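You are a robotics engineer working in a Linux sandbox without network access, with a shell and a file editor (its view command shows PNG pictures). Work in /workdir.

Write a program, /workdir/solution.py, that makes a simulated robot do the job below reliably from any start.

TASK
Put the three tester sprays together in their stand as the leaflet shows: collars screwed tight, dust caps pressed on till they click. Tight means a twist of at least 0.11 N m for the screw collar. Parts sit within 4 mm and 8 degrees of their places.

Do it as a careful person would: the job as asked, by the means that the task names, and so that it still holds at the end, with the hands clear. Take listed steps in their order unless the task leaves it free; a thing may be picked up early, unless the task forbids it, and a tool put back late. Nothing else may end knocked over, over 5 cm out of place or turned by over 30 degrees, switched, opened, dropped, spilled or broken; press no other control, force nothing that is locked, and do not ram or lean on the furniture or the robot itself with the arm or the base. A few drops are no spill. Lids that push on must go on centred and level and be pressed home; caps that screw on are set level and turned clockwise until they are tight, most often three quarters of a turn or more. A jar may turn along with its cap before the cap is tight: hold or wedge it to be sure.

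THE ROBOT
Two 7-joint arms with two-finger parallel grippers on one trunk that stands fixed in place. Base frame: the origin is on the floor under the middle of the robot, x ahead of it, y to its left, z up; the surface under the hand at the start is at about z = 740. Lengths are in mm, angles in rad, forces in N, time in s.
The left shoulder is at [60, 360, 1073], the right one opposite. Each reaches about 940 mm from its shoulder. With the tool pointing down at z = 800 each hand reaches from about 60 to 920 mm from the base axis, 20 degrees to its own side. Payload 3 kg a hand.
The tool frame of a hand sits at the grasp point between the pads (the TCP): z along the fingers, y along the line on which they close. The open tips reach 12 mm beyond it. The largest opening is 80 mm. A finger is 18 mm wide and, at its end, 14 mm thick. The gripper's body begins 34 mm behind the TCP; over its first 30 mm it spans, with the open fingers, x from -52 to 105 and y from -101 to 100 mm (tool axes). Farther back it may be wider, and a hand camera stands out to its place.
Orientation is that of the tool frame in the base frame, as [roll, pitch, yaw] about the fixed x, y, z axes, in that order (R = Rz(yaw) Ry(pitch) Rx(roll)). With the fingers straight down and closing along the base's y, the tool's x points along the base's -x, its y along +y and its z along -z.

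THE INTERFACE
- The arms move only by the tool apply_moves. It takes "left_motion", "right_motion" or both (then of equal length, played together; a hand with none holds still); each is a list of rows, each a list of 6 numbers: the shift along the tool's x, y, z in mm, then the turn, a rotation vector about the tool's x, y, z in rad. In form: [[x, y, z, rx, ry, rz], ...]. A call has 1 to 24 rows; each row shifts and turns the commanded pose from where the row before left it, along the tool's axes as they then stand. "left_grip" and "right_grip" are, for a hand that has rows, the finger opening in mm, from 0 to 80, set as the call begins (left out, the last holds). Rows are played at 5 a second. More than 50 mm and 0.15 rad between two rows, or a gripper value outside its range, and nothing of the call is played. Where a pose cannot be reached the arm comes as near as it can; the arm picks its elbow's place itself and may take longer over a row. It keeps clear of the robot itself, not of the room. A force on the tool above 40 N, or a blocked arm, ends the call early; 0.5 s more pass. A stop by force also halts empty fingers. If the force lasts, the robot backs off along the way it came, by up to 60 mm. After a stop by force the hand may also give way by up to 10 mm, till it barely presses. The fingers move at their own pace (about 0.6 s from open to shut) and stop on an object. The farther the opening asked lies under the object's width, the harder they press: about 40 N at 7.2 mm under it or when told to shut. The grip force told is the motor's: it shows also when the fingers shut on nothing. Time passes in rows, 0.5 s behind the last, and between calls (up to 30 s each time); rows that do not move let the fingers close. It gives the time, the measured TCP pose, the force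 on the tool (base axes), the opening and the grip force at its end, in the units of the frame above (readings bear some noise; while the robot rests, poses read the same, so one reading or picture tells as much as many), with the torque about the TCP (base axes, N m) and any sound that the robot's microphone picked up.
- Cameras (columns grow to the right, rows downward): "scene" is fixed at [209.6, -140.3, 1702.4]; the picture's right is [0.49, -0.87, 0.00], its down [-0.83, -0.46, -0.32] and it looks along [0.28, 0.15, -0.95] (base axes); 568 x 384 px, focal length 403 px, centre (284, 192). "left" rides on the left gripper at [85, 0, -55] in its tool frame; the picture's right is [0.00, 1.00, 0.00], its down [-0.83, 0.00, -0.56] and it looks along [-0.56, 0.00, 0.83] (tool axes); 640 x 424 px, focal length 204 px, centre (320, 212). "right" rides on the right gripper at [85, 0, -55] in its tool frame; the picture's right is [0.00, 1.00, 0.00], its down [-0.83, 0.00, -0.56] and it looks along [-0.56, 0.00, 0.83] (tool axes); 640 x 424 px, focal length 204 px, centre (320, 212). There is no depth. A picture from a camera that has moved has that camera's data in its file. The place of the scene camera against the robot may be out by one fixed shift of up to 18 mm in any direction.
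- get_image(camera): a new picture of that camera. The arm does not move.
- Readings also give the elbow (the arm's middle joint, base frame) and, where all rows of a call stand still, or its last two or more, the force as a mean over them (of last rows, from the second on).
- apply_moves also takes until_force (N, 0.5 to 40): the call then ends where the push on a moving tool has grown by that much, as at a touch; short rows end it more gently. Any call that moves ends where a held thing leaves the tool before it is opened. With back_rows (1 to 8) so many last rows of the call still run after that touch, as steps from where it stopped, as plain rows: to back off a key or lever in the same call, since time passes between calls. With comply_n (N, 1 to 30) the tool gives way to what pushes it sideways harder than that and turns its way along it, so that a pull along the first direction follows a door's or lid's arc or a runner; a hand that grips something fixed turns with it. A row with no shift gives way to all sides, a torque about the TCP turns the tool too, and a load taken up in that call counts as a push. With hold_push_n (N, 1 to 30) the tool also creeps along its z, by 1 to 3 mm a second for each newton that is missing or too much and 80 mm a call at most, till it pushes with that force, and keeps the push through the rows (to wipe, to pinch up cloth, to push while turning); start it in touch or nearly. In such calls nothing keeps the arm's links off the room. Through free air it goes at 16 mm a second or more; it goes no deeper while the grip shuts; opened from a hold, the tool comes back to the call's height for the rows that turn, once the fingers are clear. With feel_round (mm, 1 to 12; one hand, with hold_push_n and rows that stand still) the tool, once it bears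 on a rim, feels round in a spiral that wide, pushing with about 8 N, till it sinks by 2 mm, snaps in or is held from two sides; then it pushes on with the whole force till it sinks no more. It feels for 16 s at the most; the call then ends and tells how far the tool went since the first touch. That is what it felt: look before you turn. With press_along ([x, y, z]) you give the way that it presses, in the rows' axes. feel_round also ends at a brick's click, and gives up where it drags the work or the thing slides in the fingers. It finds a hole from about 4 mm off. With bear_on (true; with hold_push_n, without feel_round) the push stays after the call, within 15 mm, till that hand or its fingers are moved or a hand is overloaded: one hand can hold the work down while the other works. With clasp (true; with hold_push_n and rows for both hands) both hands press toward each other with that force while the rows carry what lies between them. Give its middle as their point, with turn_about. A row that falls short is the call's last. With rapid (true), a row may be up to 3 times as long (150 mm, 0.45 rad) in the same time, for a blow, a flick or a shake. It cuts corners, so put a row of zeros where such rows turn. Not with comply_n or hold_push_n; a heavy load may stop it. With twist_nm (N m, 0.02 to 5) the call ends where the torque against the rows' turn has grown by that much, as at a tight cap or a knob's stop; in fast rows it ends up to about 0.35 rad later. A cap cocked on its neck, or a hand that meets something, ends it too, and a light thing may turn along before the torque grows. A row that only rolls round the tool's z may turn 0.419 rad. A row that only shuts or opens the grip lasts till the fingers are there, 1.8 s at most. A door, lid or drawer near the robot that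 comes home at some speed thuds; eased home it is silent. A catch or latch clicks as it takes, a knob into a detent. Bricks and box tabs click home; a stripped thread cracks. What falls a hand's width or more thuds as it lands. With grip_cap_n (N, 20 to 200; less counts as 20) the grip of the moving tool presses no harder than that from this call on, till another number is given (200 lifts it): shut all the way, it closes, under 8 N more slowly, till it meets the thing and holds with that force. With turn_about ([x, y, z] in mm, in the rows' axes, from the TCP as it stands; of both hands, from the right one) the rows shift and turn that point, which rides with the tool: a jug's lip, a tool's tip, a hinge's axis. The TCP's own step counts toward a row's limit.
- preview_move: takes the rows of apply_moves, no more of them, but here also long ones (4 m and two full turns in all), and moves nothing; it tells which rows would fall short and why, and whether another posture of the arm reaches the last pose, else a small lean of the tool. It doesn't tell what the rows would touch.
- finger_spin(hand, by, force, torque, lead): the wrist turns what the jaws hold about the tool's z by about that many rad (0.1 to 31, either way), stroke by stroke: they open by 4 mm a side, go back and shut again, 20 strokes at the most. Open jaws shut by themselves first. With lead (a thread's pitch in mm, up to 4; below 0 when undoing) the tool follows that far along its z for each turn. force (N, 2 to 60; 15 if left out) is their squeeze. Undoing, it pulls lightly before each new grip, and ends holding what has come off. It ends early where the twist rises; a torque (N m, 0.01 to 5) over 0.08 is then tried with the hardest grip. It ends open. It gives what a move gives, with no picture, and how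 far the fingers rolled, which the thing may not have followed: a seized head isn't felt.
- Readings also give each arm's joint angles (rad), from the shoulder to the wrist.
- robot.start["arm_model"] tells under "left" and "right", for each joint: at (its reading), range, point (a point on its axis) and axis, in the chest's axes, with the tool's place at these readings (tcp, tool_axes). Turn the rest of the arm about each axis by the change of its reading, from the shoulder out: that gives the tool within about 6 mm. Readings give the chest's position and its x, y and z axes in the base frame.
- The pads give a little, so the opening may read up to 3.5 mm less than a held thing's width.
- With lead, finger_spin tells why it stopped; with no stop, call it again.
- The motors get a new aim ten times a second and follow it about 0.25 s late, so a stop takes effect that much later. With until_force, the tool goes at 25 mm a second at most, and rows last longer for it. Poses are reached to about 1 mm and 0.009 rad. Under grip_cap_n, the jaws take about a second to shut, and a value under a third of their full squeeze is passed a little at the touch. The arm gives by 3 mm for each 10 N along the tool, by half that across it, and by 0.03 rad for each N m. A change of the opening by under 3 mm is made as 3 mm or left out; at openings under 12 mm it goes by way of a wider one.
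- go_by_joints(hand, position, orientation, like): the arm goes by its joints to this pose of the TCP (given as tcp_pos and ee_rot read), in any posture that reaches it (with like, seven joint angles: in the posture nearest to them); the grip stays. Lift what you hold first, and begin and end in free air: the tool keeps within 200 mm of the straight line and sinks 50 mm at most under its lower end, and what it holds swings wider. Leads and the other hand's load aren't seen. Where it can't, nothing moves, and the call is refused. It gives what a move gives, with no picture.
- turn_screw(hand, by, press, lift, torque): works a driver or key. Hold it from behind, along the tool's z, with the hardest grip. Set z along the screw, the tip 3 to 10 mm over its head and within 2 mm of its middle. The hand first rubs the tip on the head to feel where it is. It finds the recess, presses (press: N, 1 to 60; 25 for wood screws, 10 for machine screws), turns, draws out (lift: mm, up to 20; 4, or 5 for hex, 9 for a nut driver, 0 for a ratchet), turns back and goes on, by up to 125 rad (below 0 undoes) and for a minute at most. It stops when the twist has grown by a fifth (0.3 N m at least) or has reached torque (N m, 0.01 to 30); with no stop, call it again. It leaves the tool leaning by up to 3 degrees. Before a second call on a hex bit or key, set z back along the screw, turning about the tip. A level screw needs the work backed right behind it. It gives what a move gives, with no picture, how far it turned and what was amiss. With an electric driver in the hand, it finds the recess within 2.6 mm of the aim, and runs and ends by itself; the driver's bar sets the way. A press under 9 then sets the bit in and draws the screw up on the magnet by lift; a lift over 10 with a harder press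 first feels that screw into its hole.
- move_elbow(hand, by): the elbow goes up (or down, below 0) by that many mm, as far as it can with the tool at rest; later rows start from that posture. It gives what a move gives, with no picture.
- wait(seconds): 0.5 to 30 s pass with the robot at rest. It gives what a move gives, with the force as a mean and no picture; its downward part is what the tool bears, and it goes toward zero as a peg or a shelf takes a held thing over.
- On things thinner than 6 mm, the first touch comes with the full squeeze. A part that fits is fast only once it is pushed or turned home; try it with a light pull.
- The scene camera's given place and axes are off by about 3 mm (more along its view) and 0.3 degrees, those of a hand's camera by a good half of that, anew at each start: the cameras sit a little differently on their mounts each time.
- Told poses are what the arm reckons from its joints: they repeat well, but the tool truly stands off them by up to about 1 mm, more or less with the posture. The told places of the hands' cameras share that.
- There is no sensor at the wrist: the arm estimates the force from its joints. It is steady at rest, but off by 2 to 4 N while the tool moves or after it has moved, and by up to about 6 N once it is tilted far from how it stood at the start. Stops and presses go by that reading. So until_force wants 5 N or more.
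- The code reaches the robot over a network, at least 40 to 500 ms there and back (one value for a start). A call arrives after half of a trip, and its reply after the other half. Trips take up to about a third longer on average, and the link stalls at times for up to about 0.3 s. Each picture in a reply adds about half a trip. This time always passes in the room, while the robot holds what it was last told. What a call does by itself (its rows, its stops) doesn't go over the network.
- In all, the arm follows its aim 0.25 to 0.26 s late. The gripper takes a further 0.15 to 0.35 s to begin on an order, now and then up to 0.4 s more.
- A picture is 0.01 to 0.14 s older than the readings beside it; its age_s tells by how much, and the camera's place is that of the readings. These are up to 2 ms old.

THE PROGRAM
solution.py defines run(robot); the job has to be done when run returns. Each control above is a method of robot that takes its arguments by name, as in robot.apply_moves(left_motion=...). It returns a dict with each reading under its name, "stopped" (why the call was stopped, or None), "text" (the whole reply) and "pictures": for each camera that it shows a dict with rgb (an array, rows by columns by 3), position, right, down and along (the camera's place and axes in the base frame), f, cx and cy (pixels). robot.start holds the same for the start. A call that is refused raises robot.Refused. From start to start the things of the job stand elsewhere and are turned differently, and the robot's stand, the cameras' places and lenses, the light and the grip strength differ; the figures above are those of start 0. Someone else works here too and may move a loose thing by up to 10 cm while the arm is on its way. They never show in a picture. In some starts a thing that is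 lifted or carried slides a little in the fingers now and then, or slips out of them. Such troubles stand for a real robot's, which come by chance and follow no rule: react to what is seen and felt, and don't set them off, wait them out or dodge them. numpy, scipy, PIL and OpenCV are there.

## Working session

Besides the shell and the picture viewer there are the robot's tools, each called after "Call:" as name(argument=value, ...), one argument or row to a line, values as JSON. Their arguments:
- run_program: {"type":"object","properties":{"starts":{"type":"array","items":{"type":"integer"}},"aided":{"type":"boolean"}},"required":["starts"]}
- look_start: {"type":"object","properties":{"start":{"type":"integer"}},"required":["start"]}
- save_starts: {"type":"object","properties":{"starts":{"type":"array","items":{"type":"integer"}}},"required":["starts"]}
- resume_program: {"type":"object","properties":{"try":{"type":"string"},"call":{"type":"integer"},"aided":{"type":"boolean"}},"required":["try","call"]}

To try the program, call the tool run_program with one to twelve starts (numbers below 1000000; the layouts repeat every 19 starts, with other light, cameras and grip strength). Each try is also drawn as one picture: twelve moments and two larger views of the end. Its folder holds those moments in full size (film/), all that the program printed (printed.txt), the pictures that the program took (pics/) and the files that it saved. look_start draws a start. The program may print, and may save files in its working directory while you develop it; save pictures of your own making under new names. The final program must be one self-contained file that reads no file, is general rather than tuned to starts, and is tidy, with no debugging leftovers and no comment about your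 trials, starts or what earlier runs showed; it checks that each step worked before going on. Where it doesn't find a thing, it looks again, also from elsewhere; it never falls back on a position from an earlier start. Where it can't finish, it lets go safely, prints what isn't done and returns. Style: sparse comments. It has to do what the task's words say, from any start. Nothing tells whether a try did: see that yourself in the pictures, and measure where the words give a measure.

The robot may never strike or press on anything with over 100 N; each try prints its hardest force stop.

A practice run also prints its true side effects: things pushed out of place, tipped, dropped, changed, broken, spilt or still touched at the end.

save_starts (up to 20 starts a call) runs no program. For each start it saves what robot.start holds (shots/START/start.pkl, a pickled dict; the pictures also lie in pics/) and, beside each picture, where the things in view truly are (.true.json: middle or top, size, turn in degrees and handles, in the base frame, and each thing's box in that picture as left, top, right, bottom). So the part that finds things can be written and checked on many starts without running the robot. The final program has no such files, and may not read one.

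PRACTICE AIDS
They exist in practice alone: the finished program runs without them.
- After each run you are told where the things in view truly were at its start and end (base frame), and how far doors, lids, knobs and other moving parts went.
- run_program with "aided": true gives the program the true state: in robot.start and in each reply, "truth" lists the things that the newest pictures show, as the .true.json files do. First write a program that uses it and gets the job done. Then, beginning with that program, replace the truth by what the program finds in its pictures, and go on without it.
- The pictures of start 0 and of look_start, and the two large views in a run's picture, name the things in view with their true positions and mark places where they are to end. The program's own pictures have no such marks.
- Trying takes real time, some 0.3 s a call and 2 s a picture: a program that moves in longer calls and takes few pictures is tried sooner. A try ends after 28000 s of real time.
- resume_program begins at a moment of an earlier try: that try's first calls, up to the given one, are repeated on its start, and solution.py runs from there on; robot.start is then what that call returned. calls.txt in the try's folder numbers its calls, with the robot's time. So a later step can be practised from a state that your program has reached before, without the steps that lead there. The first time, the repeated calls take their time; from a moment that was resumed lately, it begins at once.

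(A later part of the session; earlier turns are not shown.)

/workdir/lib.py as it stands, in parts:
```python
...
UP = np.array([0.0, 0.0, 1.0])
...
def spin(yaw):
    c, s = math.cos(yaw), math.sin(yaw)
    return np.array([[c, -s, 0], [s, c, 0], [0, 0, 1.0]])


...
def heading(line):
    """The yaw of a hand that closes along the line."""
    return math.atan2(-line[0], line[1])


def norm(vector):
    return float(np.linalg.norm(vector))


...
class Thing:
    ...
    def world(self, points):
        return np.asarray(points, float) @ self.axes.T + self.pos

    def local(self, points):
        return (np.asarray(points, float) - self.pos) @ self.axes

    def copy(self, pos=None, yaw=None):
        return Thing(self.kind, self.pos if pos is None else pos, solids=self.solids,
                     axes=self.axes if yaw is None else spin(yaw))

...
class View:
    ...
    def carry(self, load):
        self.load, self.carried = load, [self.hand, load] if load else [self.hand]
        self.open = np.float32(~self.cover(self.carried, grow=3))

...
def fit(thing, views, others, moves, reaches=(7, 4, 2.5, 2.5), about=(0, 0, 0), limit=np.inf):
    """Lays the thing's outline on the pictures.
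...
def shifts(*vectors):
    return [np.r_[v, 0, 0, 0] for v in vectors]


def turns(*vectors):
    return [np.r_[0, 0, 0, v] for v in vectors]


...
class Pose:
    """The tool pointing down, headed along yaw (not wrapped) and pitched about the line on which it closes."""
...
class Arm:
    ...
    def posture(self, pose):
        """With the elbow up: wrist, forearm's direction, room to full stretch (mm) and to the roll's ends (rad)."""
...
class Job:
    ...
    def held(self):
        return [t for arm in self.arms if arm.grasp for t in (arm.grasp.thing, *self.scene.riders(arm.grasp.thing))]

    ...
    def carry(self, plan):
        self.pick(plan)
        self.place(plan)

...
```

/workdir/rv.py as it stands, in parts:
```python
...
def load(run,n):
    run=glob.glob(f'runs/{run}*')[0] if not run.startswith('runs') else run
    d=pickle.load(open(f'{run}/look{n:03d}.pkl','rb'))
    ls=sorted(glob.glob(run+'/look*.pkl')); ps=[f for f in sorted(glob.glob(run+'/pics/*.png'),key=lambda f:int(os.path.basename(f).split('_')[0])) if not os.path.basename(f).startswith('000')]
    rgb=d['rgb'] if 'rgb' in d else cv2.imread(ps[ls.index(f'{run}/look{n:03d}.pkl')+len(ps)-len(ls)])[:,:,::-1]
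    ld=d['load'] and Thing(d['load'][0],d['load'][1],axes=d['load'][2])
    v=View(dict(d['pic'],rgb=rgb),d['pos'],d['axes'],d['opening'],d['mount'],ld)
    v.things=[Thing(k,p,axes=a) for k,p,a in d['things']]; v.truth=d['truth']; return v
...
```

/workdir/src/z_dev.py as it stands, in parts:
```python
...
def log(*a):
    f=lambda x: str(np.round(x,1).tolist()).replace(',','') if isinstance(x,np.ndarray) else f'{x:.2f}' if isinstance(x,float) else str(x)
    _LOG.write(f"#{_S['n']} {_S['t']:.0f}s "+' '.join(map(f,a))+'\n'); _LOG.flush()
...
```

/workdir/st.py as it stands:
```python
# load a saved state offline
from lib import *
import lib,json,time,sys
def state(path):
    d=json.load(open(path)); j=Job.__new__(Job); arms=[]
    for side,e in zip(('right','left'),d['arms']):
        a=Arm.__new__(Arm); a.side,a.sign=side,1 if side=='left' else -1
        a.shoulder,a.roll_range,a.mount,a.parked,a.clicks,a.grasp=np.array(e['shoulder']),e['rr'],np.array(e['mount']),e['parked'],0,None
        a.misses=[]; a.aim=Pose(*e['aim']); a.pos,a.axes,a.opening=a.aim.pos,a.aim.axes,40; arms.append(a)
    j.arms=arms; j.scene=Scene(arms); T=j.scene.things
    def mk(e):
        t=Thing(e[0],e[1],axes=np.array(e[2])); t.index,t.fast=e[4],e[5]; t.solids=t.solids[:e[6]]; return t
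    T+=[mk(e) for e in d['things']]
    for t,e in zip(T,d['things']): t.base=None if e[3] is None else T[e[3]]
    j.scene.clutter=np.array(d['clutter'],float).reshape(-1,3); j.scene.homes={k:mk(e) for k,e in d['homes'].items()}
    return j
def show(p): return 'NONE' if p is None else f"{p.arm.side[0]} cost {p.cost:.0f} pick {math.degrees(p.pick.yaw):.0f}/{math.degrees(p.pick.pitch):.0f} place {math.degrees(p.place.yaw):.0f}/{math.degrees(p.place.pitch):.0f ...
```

View /workdir/v/a.png

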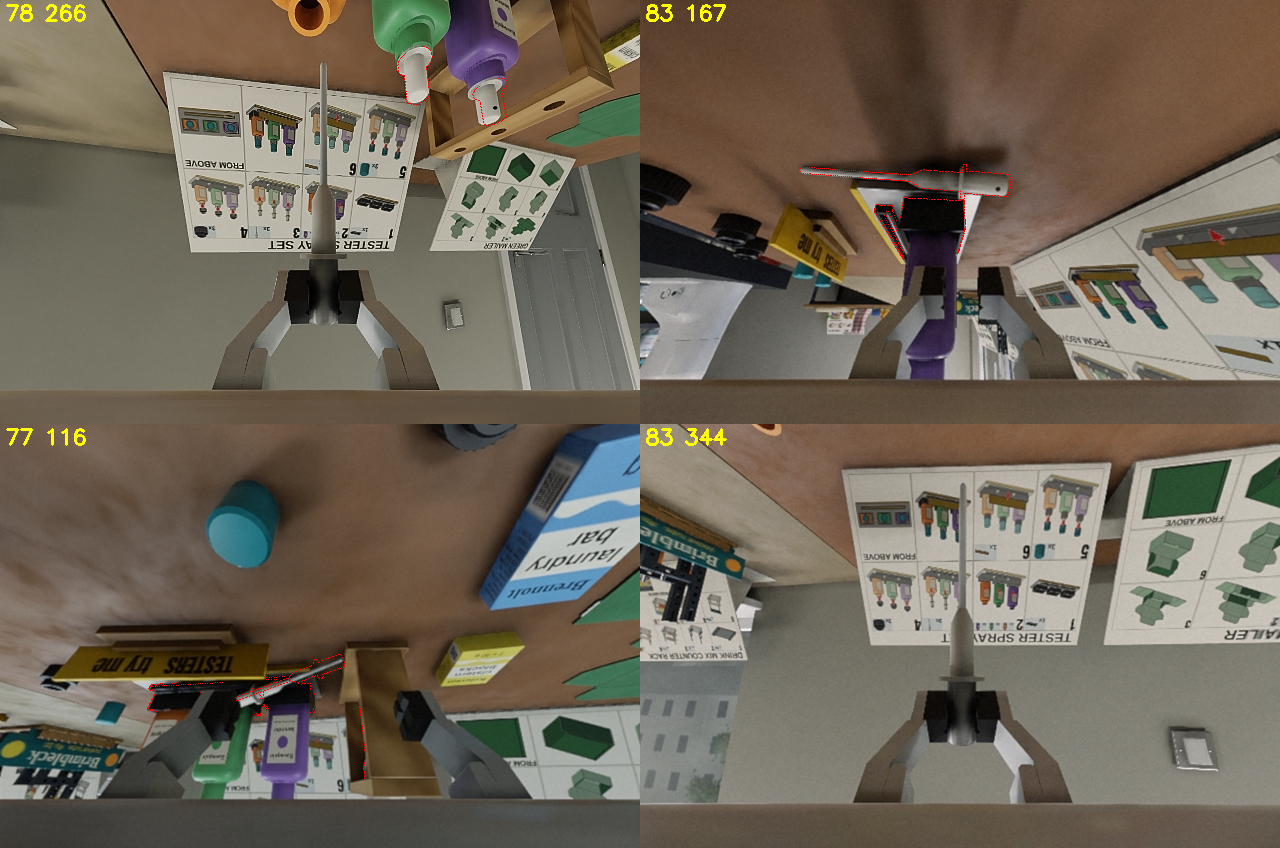

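```bash
cd /workdir && grep -E "^#(18[6-9]|19[0-4]|20[0-9]|21[0-4]) " runs/050_start82/log.txt | grep -v "locate\|WITHDRAW\|PRINT" | cut -c1-150 | head -24; for f in runs/050*/log.txt; do awk -v r=${f:14:2} '/EXP grip/{on=/fallen True/} on&&/inhand/{a=$0} on&&/SINK/{print r,a}' $f; done | sed -E 's/ +inhand.*after//' ; sed -n 186,200p runs/050_start82/calls.txt | tr '\n' ';'; ls runs/050_start82/film; python3 - <<'E'
import cv2,glob,numpy as np
fs=sorted(glob.glob('/workdir/runs/050_start82/film/*'))
ims=[cv2.imread(f) for f in fs if 'scene' in f or True]
ims=[i for i in ims if i is not None and i.shape==ims[0].shape]
cv2.imwrite('/workdir/v/a.png',np.hstack(ims[-2:]))
E
```

```text
#187 366s     r 10 {'grip': 80.0} [559.8 0.1 1045.6] yaw -2.089 F [0.4 0.4 -0.4] Mz 0.10 op 80.10 
#188 366s   FALLEN pump 6 [484.1 336.3 760.0] tilt 94 TRUE[8.1 -7.4 -0.8] dyaw -2.5 tilt 94
#188 366s EXAMINE pump real 663
#190 388s     l 17 {'grip': 80.0} [419.9 280.3 886.8] yaw 1.648 F [0.9 0.0 1.7] Mz -0.04 op 79.80 
#192 392s     l 15 {'grip': 80.0} [420.9 280.5 861.9] yaw 3.047 F [2.4 1.6 0.5] Mz 0.00 op 79.80 
#193 392s   FALLEN pump 8 [491.5 330.1 759.5] tilt 94 TRUE[0.7 -1.2 -0.5] dyaw 4.3 tilt 94
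#193 392s PICK pump holder left cost 0 at [559. 315. 740.] yaw -3 pitch 0 to [659. 495. 740.] spot real 708
#193 392s EXP grip pump holder fallen False width 43
#194 411s     l 13 {'grip': 65.0} [477.5 294.8 895.0] yaw -2.641 F [1.5 0.6 0.9] Mz 0.04 op 64.70 
#194 411s TROUBLE in pick the left arm fell short
#200 417s     l 1 {'grip': 80.0} [466.0 286.9 915.5] yaw -2.695 F [1.0 -0.9 0.5] Mz 0.25 op 79.80 
#201 418s SURVEY  real 728
#202 418s     l 7 {'grip': 80.0} [460.6 280.3 922.7] yaw -2.730 F [-0.8 -0.6 0.6] Mz 0.06 op 79.80 
#202 418s TROUBLE in survey the left arm fell short
#204 420s     l 1 {'grip': 80.0} [459.0 280.4 921.6] yaw -2.730 F [0.8 -0.6 1.1] Mz 0.10 op 79.80 
#205 421s SURVEY  real 732
#206 422s     l 6 {'grip': 80.0} [454.5 274.6 927.9] yaw -2.760 F [2.2 0.8 1.3] Mz 0.03 op 79.80 
#206 422s TROUBLE in survey the left arm fell short
#208 423s     l 1 {'grip': 80.0} [454.2 275.5 927.0] yaw -2.761 F [1.4 1.0 1.2] Mz 0.04 op 79.80 
#209 424s SURVEY  real 735
#210 425s     l 6 {'grip': 80.0} [450.9 274.1 938.1] yaw -2.777 F [-0.6 -0.3 0.2] Mz 0.05 op 79.80 
#210 425s TROUBLE in survey the left arm fell short
#212 427s     l 1 {'grip': 80.0} [449.4 274.5 936.6] yaw -2.779 F [-0.5 -0.5 0.3] Mz 0.05 op 79.80 
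#214 428s END real 739
78 #201 498s TRUE[0.1 -1.8 1.0] dyaw -29.0 tilt 2
79 #156 365s TRUE[1.3 1.0 -0.1] dyaw -3.2 tilt 1
80 #156 354s TRUE[-1.4 1.9 0.1] dyaw -16.7 tilt 1
81 #192 435s TRUE[1.0 4.9 -1.9] dyaw 71.4 tilt 2
81 #312 692s TRUE[-2.2 -3.0 0.1] dyaw 38.4 tilt 2
81 #332 740s TRUE[-1.6 -2.1 -0.8] dyaw -88.9 tilt 1
81 #463 896s TRUE[3.9 -1.2 -6.0] dyaw -89.0 tilt 3
81 #526 981s TRUE[-7.8 -9.4 -5.5] dyaw -88.0 tilt 11
83 #281 628s TRUE[-1.1 2.2 0.1] dyaw 74.7 tilt 1
84 #174 426s TRUE[-3.7 1.5 -1.8] dyaw 20.8 tilt 1
186 363.9 s get_image;187 366.5 s apply_moves;188 366.5 s get_image;189 384.0 s apply_moves;190 387.9 s apply_moves;191 388.0 s get_image;192 392.1 s apply_moves;193 392.1 s get_image;194 410.9 s apply_moves;195 411.8 s apply_moves;196 413.1 s apply_moves;197 413.9 s apply_moves;198 415.1 s apply_moves;199 416.0 s apply_moves;200 416.9 s apply_moves;00_0s.png
01_19s.png
02_52s.png
03_79s.png
04_99s.png
05_140s.png
06_165s.png
07_202s.png
08_246s.png
09_312s.png
10_366s.png
11_428s.png
```

View /workdir/v/a.png

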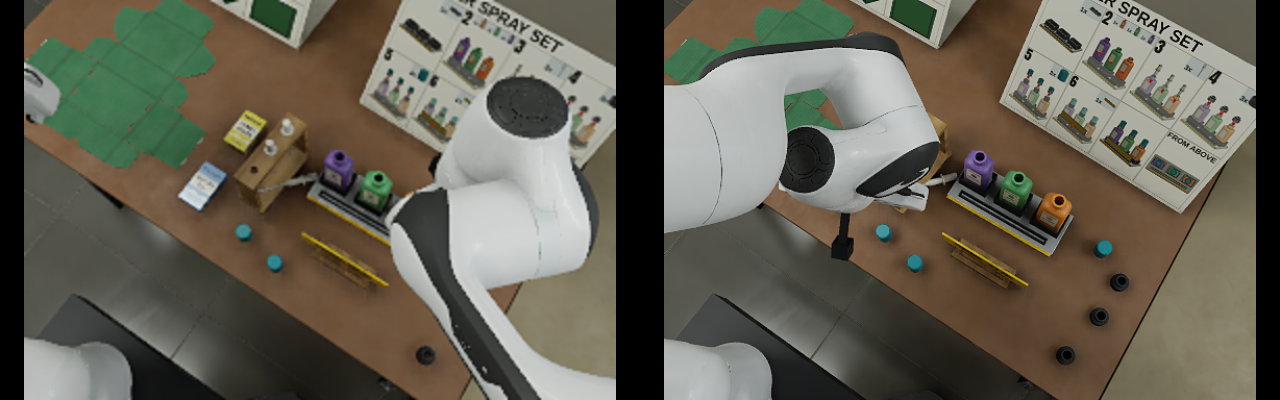

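```bash
cd /workdir && export OMP_NUM_THREADS=1; cat > t28.py <<'E'
from st import *
import glob,pickle
j=state(sorted(glob.glob('runs/050_start82/state*s.json'))[0]); R=[]
for f in glob.glob('runs/0[345]*/look*.pkl'):
    d=pickle.load(open(f,'rb')); a=j.arms[d['side']=='left']; ax=d['axes']; yaw=heading(ax[:,1]); p=Pose(d['pos'],yaw,math.atan2(ax[:,2]@spin(yaw)[:,0],-ax[2,2]))
    R.append((round(a.posture(p)[2]),f[5:16],f[-7:-4],d['pos'].round().astype(int).tolist(),round(p.pitch,1)))
R.sort(reverse=True); print(len(R),R[:9]); print(np.percentile([r[0] for r in R],[90,99,99.7]))
E
python3 t28.py; cat > t29.py <<'E'
from rv import *
import re
for f in sorted(glob.glob('runs/050*/log.txt')):
    on=False
    for l in open(f):
        if 'EXP grip' in l: on='fallen True' in l
        if on and 'inhand' in l:
            n=int(l[1:].split()[0]); v=load(f[:-8],n); held=v.load; mid=held.world(69*UP)
            tr=min([np.array(t['centre']) for t in v.truth if t['name']=='mist pump'],key=lambda c:norm(c-mid))
            y=v.hand.axes[:,1]; x=np.cross(y,UP); fr=np.c_[x,y,UP]; out=''
            for moves in (shifts(1.5*UP,1*x)+turns(0.03*y),shifts(1.5*UP,1*x)+turns(0.03*y,0.01*x)):
                v.carry(held.copy()); m=fit(v.load,[v],[],moves,about=v.load.local(v.hand.pos)); out+=f' -> {((tr-v.load.world(69*UP))@fr).round(1)} n{m.points} {m.share:.2f}'
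            print(f[14:16],n,'pitch %.0f'%math.degrees(math.acos(-v.hand.axes[2,2])),((tr-mid)@fr).round(1),out)
E
python3 t29.py | head -32
```

```text
4166 [(487, '049_start94', '043', [368, -210, 877], 0.5), (480, '049_start94', '079', [384, 351, 827], -0.0), (466, '035_start57', '161', [361, 218, 800], 0.0), (465, '049_start94', '041', [368, -212, 893], 0.0), (465, '039_start69', '173', [387, -289, 800], -0.0), (461, '034_start50', '224', [391, -290, 800], 0.0), (460, '039_start69', '175', [388, -289, 785], 0.0), (460, '035_start57', '163', [363, 218, 786], -0.0), (457, '039_start62', '148', [356, 188, 801], 0.0)]
[368.   414.35 450.01]
78 199 pitch 74 [0.6 0.  1.4]  -> [0.7 0.  2.3] n47 0.57 -> [0.6 0.1 2. ] n46 0.56
78 201 pitch 74 [-0.2  1.8  1. ]  -> [-1.8  1.8  0.6] n25 0.36 -> [2.8 2.9 0.8] n26 0.45
78 266 pitch 45 [-0.5  1.3  0.8]  -> [ 3.9  1.2 -1.2] n62 0.19 -> [ 2.   1.  -0.3] n61 0.20
78 270 pitch 46 [-0.4  1.1  0.9]  -> [1.9 1.1 0.1] n49 0.16 -> [1.5 0.8 0.2] n49 0.16
78 274 pitch 46 [-1.2  1.4  1.5]  -> [0.2 1.4 1.6] n104 0.35 -> [0.6 1.2 2. ] n104 0.34
78 278 pitch 46 [-0.3  1.7  1.2]  -> [1.1 1.7 1.2] n106 0.36 -> [0.9 1.5 1.2] n104 0.35
78 282 pitch 46 [-1.   1.4  1. ]  -> [1.2 1.4 1.6] n102 0.34 -> [0.7 1.2 1.3] n106 0.35
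79 154 pitch 10 [ 0.5 -1.4  0.4]  -> [ 9.2 -1.4 -6.9] n111 0.42 -> [ 9.2 -1.4 -6.9] n112 0.42
79 156 pitch 10 [ 0.9 -1.4 -0.1]  -> [ 1.1 -1.4  0.2] n143 0.68 -> [ 1.1 -1.3  0.2] n143 0.68
80 154 pitch 75 [ 1.8  0.3 -0.1]  -> [1.2 0.3 0.6] n44 0.52 -> [ 0.7 -0.4 -0.3] n60 0.71
80 156 pitch 75 [ 2.3 -0.3  0.1]  -> [-7.1 -0.3  0.6] n40 0.35 -> [ 2.1 -0.9  1.2] n42 0.53
81 190 pitch 74 [ 3.6 -0.3 -1.6]  -> [-3.3 -0.3  2. ] n44 0.46 -> [-0.9  0.2 -1.5] n49 0.58
81 192 pitch 74 [ 4.8 -1.2 -1.9]  -> [ 1.2 -1.2 -1.2] n35 0.48 -> [ 2.  -1.1 -1.1] n34 0.48
81 292 pitch 74 [ 1.7  1.8 -0.3]  -> [-8.   1.8  9. ] n34 0.35 -> [-13.1   1.9  -1. ] n23 0.24
81 294 pitch 74 [ 2.2  2.5 -0.7]  -> [ 2.4  2.5 -0. ] n31 0.37 -> [ 2.3  2.3 -0. ] n33 0.40
81 298 pitch 75 [ 1.9  1.5 -0.2]  -> [-5.5  1.5  0.4] n27 0.30 -> [-5.4  1.5  0.4] n26 0.29
81 300 pitch 74 [ 2.4  2.3 -0.1]  -> [1.9 2.3 0.6] n41 0.48 -> [1.9 2.3 0.5] n41 0.48
81 304 pitch 74 [ 1.4  1.6 -0.7]  -> [-6.3  1.6 -0.2] n29 0.28 -> [-3.7  1.6  0.2] n29 0.30
81 306 pitch 74 [2.6 2.7 0.3]  -> [-1.8  2.7  1.6] n44 0.51 -> [-2.6  2.9  2.3] n41 0.45
81 310 pitch 75 [ 1.9  1.7 -0.8]  -> [-1.   1.7 -0.7] n32 0.33 -> [-6.2  1.9  0.6] n31 0.30
81 312 pitch 74 [2.9 2.3 0.1]  -> [-0.   2.3  1. ] n39 0.43 -> [-0.9  2.4  0.9] n40 0.43
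81 330 pitch 81 [ 0.2  1.9 -1.8]  -> [-0.3  1.9 -1.3] n65 0.64 -> [-0.4  1.8 -1.3] n65 0.64
81 332 pitch 81 [ 1.5  2.2 -0.8]  -> [ 0.5  2.2 -0.5] n92 0.90 -> [ 0.5  2.2 -0.6] n91 0.89
81 461 pitch 81 [ 4.3  2.  -6.1]  -> [ 1.5  2.  -0.5] n65 0.68 -> [ 1.5  2.1 -0.5] n65 0.68
81 463 pitch 81 [ 3.9  1.2 -6. ]  -> [-3.1  1.2 -5.1] n45 0.39 -> [-0.  -1.8 -6.2] n41 0.39
81 519 pitch 80 [12.5  1.3 -3.9]  -> [-0.1  1.3  0. ] n39 0.38 -> [-0.6  1.5  0.3] n41 0.41
81 524 pitch 80 [12.9  1.4 -5.5]  -> [13.2  1.4 -0.4] n23 0.25 -> [21.   3.7 14. ] n38 0.43
81 526 pitch 81 [12.2  1.3 -5.5]  -> [12.1  1.3 -0.8] n22 0.24 -> [11.2  5.  -0.9] n40 0.41
83 279 pitch 75 [ 2.4  0.6 -0.7]  -> [-11.1   0.6  -1.4] n34 0.30 -> [-1.8  1.4  0.2] n36 0.38
83 281 pitch 75 [2.3 0.9 0.1]  -> [2.9 0.9 1.6] n48 0.56 -> [2.6 1.4 1.6] n49 0.58
83 344 pitch 45 [-1.6  1.   1.4]  -> [-3.5  1.   2.4] n60 0.21 -> [2.6 0.7 2.1] n59 0.19
83 348 pitch 45 [-1.5  0.7  1.2]  -> [-2.9  0.7  2.1] n61 0.21 -> [3.7 0.4 2.1] n63 0.20
```

```bash
cd /workdir && ls && wc -l src/*.py && cat build.sh && cat src/d_arm.py
```

```text
ba.py
bad.pkl
bad4.pkl
bad4_047.pkl
bad5.pkl
bak
base_explore.py
build.sh
cal.py
cases.pkl
cases4.pkl
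cs.py
data.py
det.py
drops.py
e1.py
ed.py
ev1.pkl
ev1.py
ex2.py
exp.py
exp_drag.py
exp_drop.py
exp_fake.py
exp_head.py
exp_inj.py
exp_pdrop.py
exp_pinch.py
exp_stop.py
lay.py
layouts.txt
lf.py
lg.sh
lib.py
log.txt
mk_worlds.py
mont.py
mounts.pkl
moved.py
mv2.py
nat.py
o1
o2
ortho.py
ov.py
ov2.py
padmounts.pkl
pecks.py
pics
pk.py
pl.py
pl10.py
pl11.py
pl12.py
pl2.py
pl3.py
pl4.py
pl5.py
pl6.py
pl7.py
pl8.py
pl9.py
py.py
r2.py
r3.py
r4.py
res.py
res.sh
runs
rv.py
sc.py
sg.py
shots
show.py
sim.py
sim2.py
sim3.py
sim3_047.txt
sim4.err
sim4.out
sim4.py
sim5.py
sim6.py
sim7.py
slides.py
solution.py
src
st.py
start0
sum50.sh
sv.py
t1.py
t10.py
t11.py
t12.py
t2.py
t20.py
t21.py
t22.py
t23.py
t24.py
t25.py
t26.py
t27.py
t28.py
t29.py
t3.py
t4.py
t5.py
t6.py
t7.py
t8.py
t9.py
top.py
tr.py
tv.py
v
worlds.pkl
   175 src/a_geometry.py
   235 src/b_vision.py
   201 src/c_search.py
   222 src/d_arm.py
   450 src/e_plan.py
   684 src/f_job.py
   128 src/z_dev.py
  2095 total
#!/bin/sh
cd /workdir; cat src/[a-y]_*.py > lib.py
if [ "$1" = final ]; then cp lib.py solution.py; else cat lib.py src/z_dev.py > solution.py; fi


# ---------------------------------------------------------------- arms

class Trouble(Exception):
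    """Something went wrong that a new look and another try may mend."""


class Pose:
    """The tool pointing down, headed along yaw (not wrapped) and pitched about the line on which it closes."""

    def __init__(self, pos, yaw=0.0, pitch=0.0):
        self.pos, self.yaw, self.pitch = np.array(pos, float), yaw, pitch
        c, s = math.cos(pitch), math.sin(pitch)
        self.axes = spin(yaw) @ np.array([[-c, 0, s], [0, 1, 0], [-s, 0, -c]])

    def shifted(self, by):
        return Pose(self.pos + by, self.yaw, self.pitch)

    def at_height(self, z):
        return self.shifted((z - self.pos[2]) * UP)

    def steps_to(self, other, length, angle):
        swing = math.hypot(other.yaw - self.yaw, other.pitch - self.pitch)
        n = math.ceil(max(norm(other.pos - self.pos) / length, swing / angle) - 1e-6)
        return [Pose(self.pos + k * (other.pos - self.pos), self.yaw + k * (other.yaw - self.yaw),
                     self.pitch + k * (other.pitch - self.pitch)) for k in np.arange(1, n + 1) / max(n, 1)]


def trace(corners, length, angle):
    return [pose for a, b in zip(corners, corners[1:]) for pose in a.steps_to(b, length, angle)]


class Grasp:
    """How a thing sits in the hand: its foot in tool axes, the pitch that sets it upright, its yaw less the hand's.

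    A pump pinched by its flange lies along the closing line instead; endwise then holds its axes."""

    def __init__(self, thing, pos, axes, seen=None):
        seen = seen or thing
        self.thing, self.foot = thing, (seen.pos - pos) @ axes
        inside = axes.T @ seen.axes
        self.pitch = math.atan2(-inside[0, 2], -inside[2, 2])
        level = Pose(pos, 0, self.pitch).axes @ inside
        self.twist = math.atan2(level[1, 0], level[0, 0])
        self.width = girth(seen, pos, axes)
        self.endwise = inside if self.width == FLANGE_WIDTH else None

    def pose_for(self, foot, yaw):
        pose = Pose(foot, yaw, self.pitch)
        return pose.shifted(-pose.axes @ self.foot)

    def load_at(self, pos, axes):
        inside = Pose(pos, 0, self.pitch).axes.T @ spin(self.twist) if self.endwise is None else self.endwise
        return Thing(self.thing.kind, pos + axes @ self.foot, axes=axes @ inside)


UPPER_ARM, FOREARM, WRIST_BACK, WRIST_SIDE, FOREARM_KINK = 326.6, 392.8, 207.0, 88.0, 0.212


def rows_between(pos, axes, poses):
    rows = []
    for pose in poses:
        rows.append([*((pose.pos - pos) @ axes), *Rotation.from_matrix(axes.T @ pose.axes).as_rotvec()])
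        pos, axes = pose.pos, pose.axes
    return [[float(value) for value in row] for row in rows]


class Arm:
    def __init__(self, robot, side):
        self.robot, self.side, self.sign = robot, side, 1 if side == 'left' else -1
        model = robot.start['arm_model'][side]
        self.shoulder = np.array(robot.start['chest position']) + model['point'][1]
        roll_sign = np.sign(model['axis'][6][2])
        self.roll_range = sorted(roll_sign * np.array(model['range'][6]))
        self.mount, self.grasp, self.parked, self.clicks = np.zeros(6), None, False, 0
        # The poses in which the hand has failed to take a fallen thing since its last success.
        self.misses = []
        self.read(robot.start)
        eye, axes = camera_frame(robot.start['pictures'][side])
        self.tool_from_camera = (self.pos - eye) @ axes, axes.T @ self.axes
        self.aim = Pose(self.pos, self.bearing(self.pos) + roll_sign * model['at'][6])
        self.resync()

    def read(self, reply):
        self.pos = np.array(reply[self.side + '_tcp_pos'], float)
        self.axes = Rotation.from_euler('xyz', reply[self.side + '_ee_rot']).as_matrix()
        self.opening = reply[self.side + '_opening']
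        self.torque = reply[self.side + '_moment'][2]

    def listen(self, reply):
        self.clicks += bool(re.search('heard.*(snap|click)', reply.get('text', '')))

    @property
    def pose(self):
        yaw = self.aim.yaw + wrap(heading(self.axes[:, 1]) - self.aim.yaw)
        return Pose(self.pos, yaw, math.atan2(self.axes[:, 2] @ spin(yaw)[:, 0], -self.axes[2, 2]))

    def resync(self):
        self.aim, self.aim_axes = self.pose, self.axes

    def bearing(self, pos):
        return math.atan2(*(pos - self.shoulder)[1::-1])

    def posture(self, pose):
        """With the elbow up: wrist, forearm's direction, room to full stretch (mm) and to the roll's ends (rad)."""
        z = pose.axes[:, 2]
        wrist = back = pose.pos - WRIST_BACK * z
        for _ in range(4):
            way = wrist - self.shoulder
            span = norm(way)
            bend = math.acos(np.clip((span ** 2 + FOREARM ** 2 - UPPER_ARM ** 2) / (2 * span * FOREARM), -1, 1))
            slope = math.asin(way[2] / span) - bend - FOREARM_KINK
            forearm = spin(self.bearing(wrist)) @ [math.cos(slope), 0, math.sin(slope)]
            outward = forearm - (forearm @ z) * z
            outward /= norm(outward)
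            wrist = back - WRIST_SIDE * outward
        plain = pose.yaw - self.bearing(pose.pos)
        roll = plain + wrap(math.atan2(-outward @ pose.axes[:, 1], -outward @ pose.axes[:, 0]) - plain)
        slack = UPPER_ARM + FOREARM - norm(wrist - self.shoulder)
        return wrist, forearm, slack, min(roll - self.roll_range[0], self.roll_range[1] - roll)

    def reaches(self, pose, spare=6.0):
        _, _, slack, roll_room = self.posture(pose)
        return slack > spare and roll_room > 0.12

    def drawn_in(self, pose):
        """The pose, moved toward the shoulder if it lies at the very end of the arm's reach or beyond."""
        lack = max(3 - self.posture(pose)[2], 0)
        return pose.shifted(-1.25 * lack * spin(self.bearing(pose.pos))[:, 0])

    def swings(self, start, end):
        """Whether the arm reaches all poses on the way between two, a little higher up."""
        return all(self.reaches(pose.shifted(50 * UP), 0) for pose in start.steps_to(end, 80, 0.3))

    def crossing(self, start, end):
        """The corners of a way between two poses, bent toward the shoulder if the straight one is out of reach."""
        middle = Pose((start.pos + end.pos) / 2, (start.yaw + end.yaw) / 2, (start.pitch + end.pitch) / 2)
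        inward = -spin(self.bearing(middle.pos))[:, 0]
        ways = [[start, end]] + [[start, middle.shifted(by * inward), end] for by in (40, 80, 120)]
        return next((way for way in ways if all(self.posture(pose)[2] > 0 for pose in trace(way, 40, 0.2))), ways[0])

    def follow(self, poses, rest=0, grip=None, **options):
        """Plays the poses as rows; returns why they were stopped, if they were."""
        if grip is not None:
            options[self.side + '_grip'] = float(np.clip(grip, 0, 80))
        poses = poses + [(poses or [self.aim])[-1]] * rest or [self.aim]
        for first in range(0, len(poses), 24):
            path = [self.aim, *poses[first:first + 24]]
            rows = rows_between(self.aim.pos, self.aim_axes, path[1:])
            try:
                reply = self.robot.apply_moves(**{self.side + '_motion': rows}, **options)
            except self.robot.Refused as refusal:
                raise Trouble(f'a move of the {self.side} arm was refused: {refusal}')
            self.read(reply)
            self.listen(reply)
            stopped = reply['stopped']
            self.aim = self.nearest_on(path) if stopped else path[-1]
            self.aim_axes = self.aim.axes
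            if stopped:
                if 'measured one' in stopped:
                    self.resync()
                return stopped
        return None

    def nearest_on(self, path):
        fine = [path[0], *trace(path, 0.2, 0.004)]
        return min(fine, key=lambda pose: norm(pose.pos - self.pos) + 100 * norm(pose.axes - self.axes))

    def move(self, *corners, stride=45.0, rest=0, grip=None):
        """Goes through free air, from corner to corner."""
        poses, last = [], self.aim
        for corner in corners:
            steps = last.steps_to(corner, stride, 0.14)
            poses += [last] * bool(poses and steps) + steps
            last = corner
        stopped = self.follow(poses, rest, grip)
        if stopped:
            raise Trouble(f'the {self.side} arm was stopped: {stopped}')
        missed = norm(self.pos - self.aim.pos)
        if rest and missed > 2:
            self.resync()
            if missed > 15:
                raise Trouble(f'the {self.side} arm fell short')

    def roll(self, yaw):
        """Turns the upright tool about itself."""
        if self.follow(self.aim.steps_to(Pose(self.aim.pos, yaw), 1, 0.4), rest=1):
            raise Trouble(f'the {self.side} hand was stopped while turning')

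    def trim(self, goal, foot=(0, 0, 0), within=0.5):
        """Nudges the hand until the point foot (tool axes) stands as it would in the goal pose."""
        for share in (1, 0.6):
            off = goal.pos + goal.axes @ foot - self.pos - self.axes @ foot
            swing = goal.yaw - self.pose.yaw
            if norm(off * [1, 1, 0.3]) < within and abs(swing) + abs(goal.pitch - self.aim.pitch) < within / 80:
                return
            self.move(Pose(self.aim.pos + share * off, self.aim.yaw + share * swing, goal.pitch), stride=15, rest=1)

    def lower(self, by, force, gentle=0.0):
        """Goes straight down, the last part slowly, until the push has grown by force; tells whether it has."""
        slow = self.aim.shifted(-max(by - gentle, 0) * UP)
        poses = self.aim.steps_to(slow, max(5.0, by / 10), 1) + slow.steps_to(self.aim.shifted(-by * UP), 2.5, 1)
        stopped = self.follow(poses, until_force=force)
        if stopped and 'as much as was asked' not in stopped:
            raise Trouble(f'the {self.side} arm was stopped: {stopped}')
        return bool(stopped)

    def holds(self):
        return fills(self.opening, self.grasp.width)

        self.follow([], grip=opening)

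    def look(self):
        reply = self.robot.get_image(camera=self.side)
        self.listen(reply)
        picture = reply['pictures'][self.side]
        (eye, axes), (shift, swing) = camera_frame(picture), self.tool_from_camera
        self.pos, self.axes = eye + axes @ shift, axes @ swing
        load = self.grasp and self.grasp.load_at(self.pos, self.axes)
        return View(picture, self.pos, self.axes, self.opening, self.mount, load)
```

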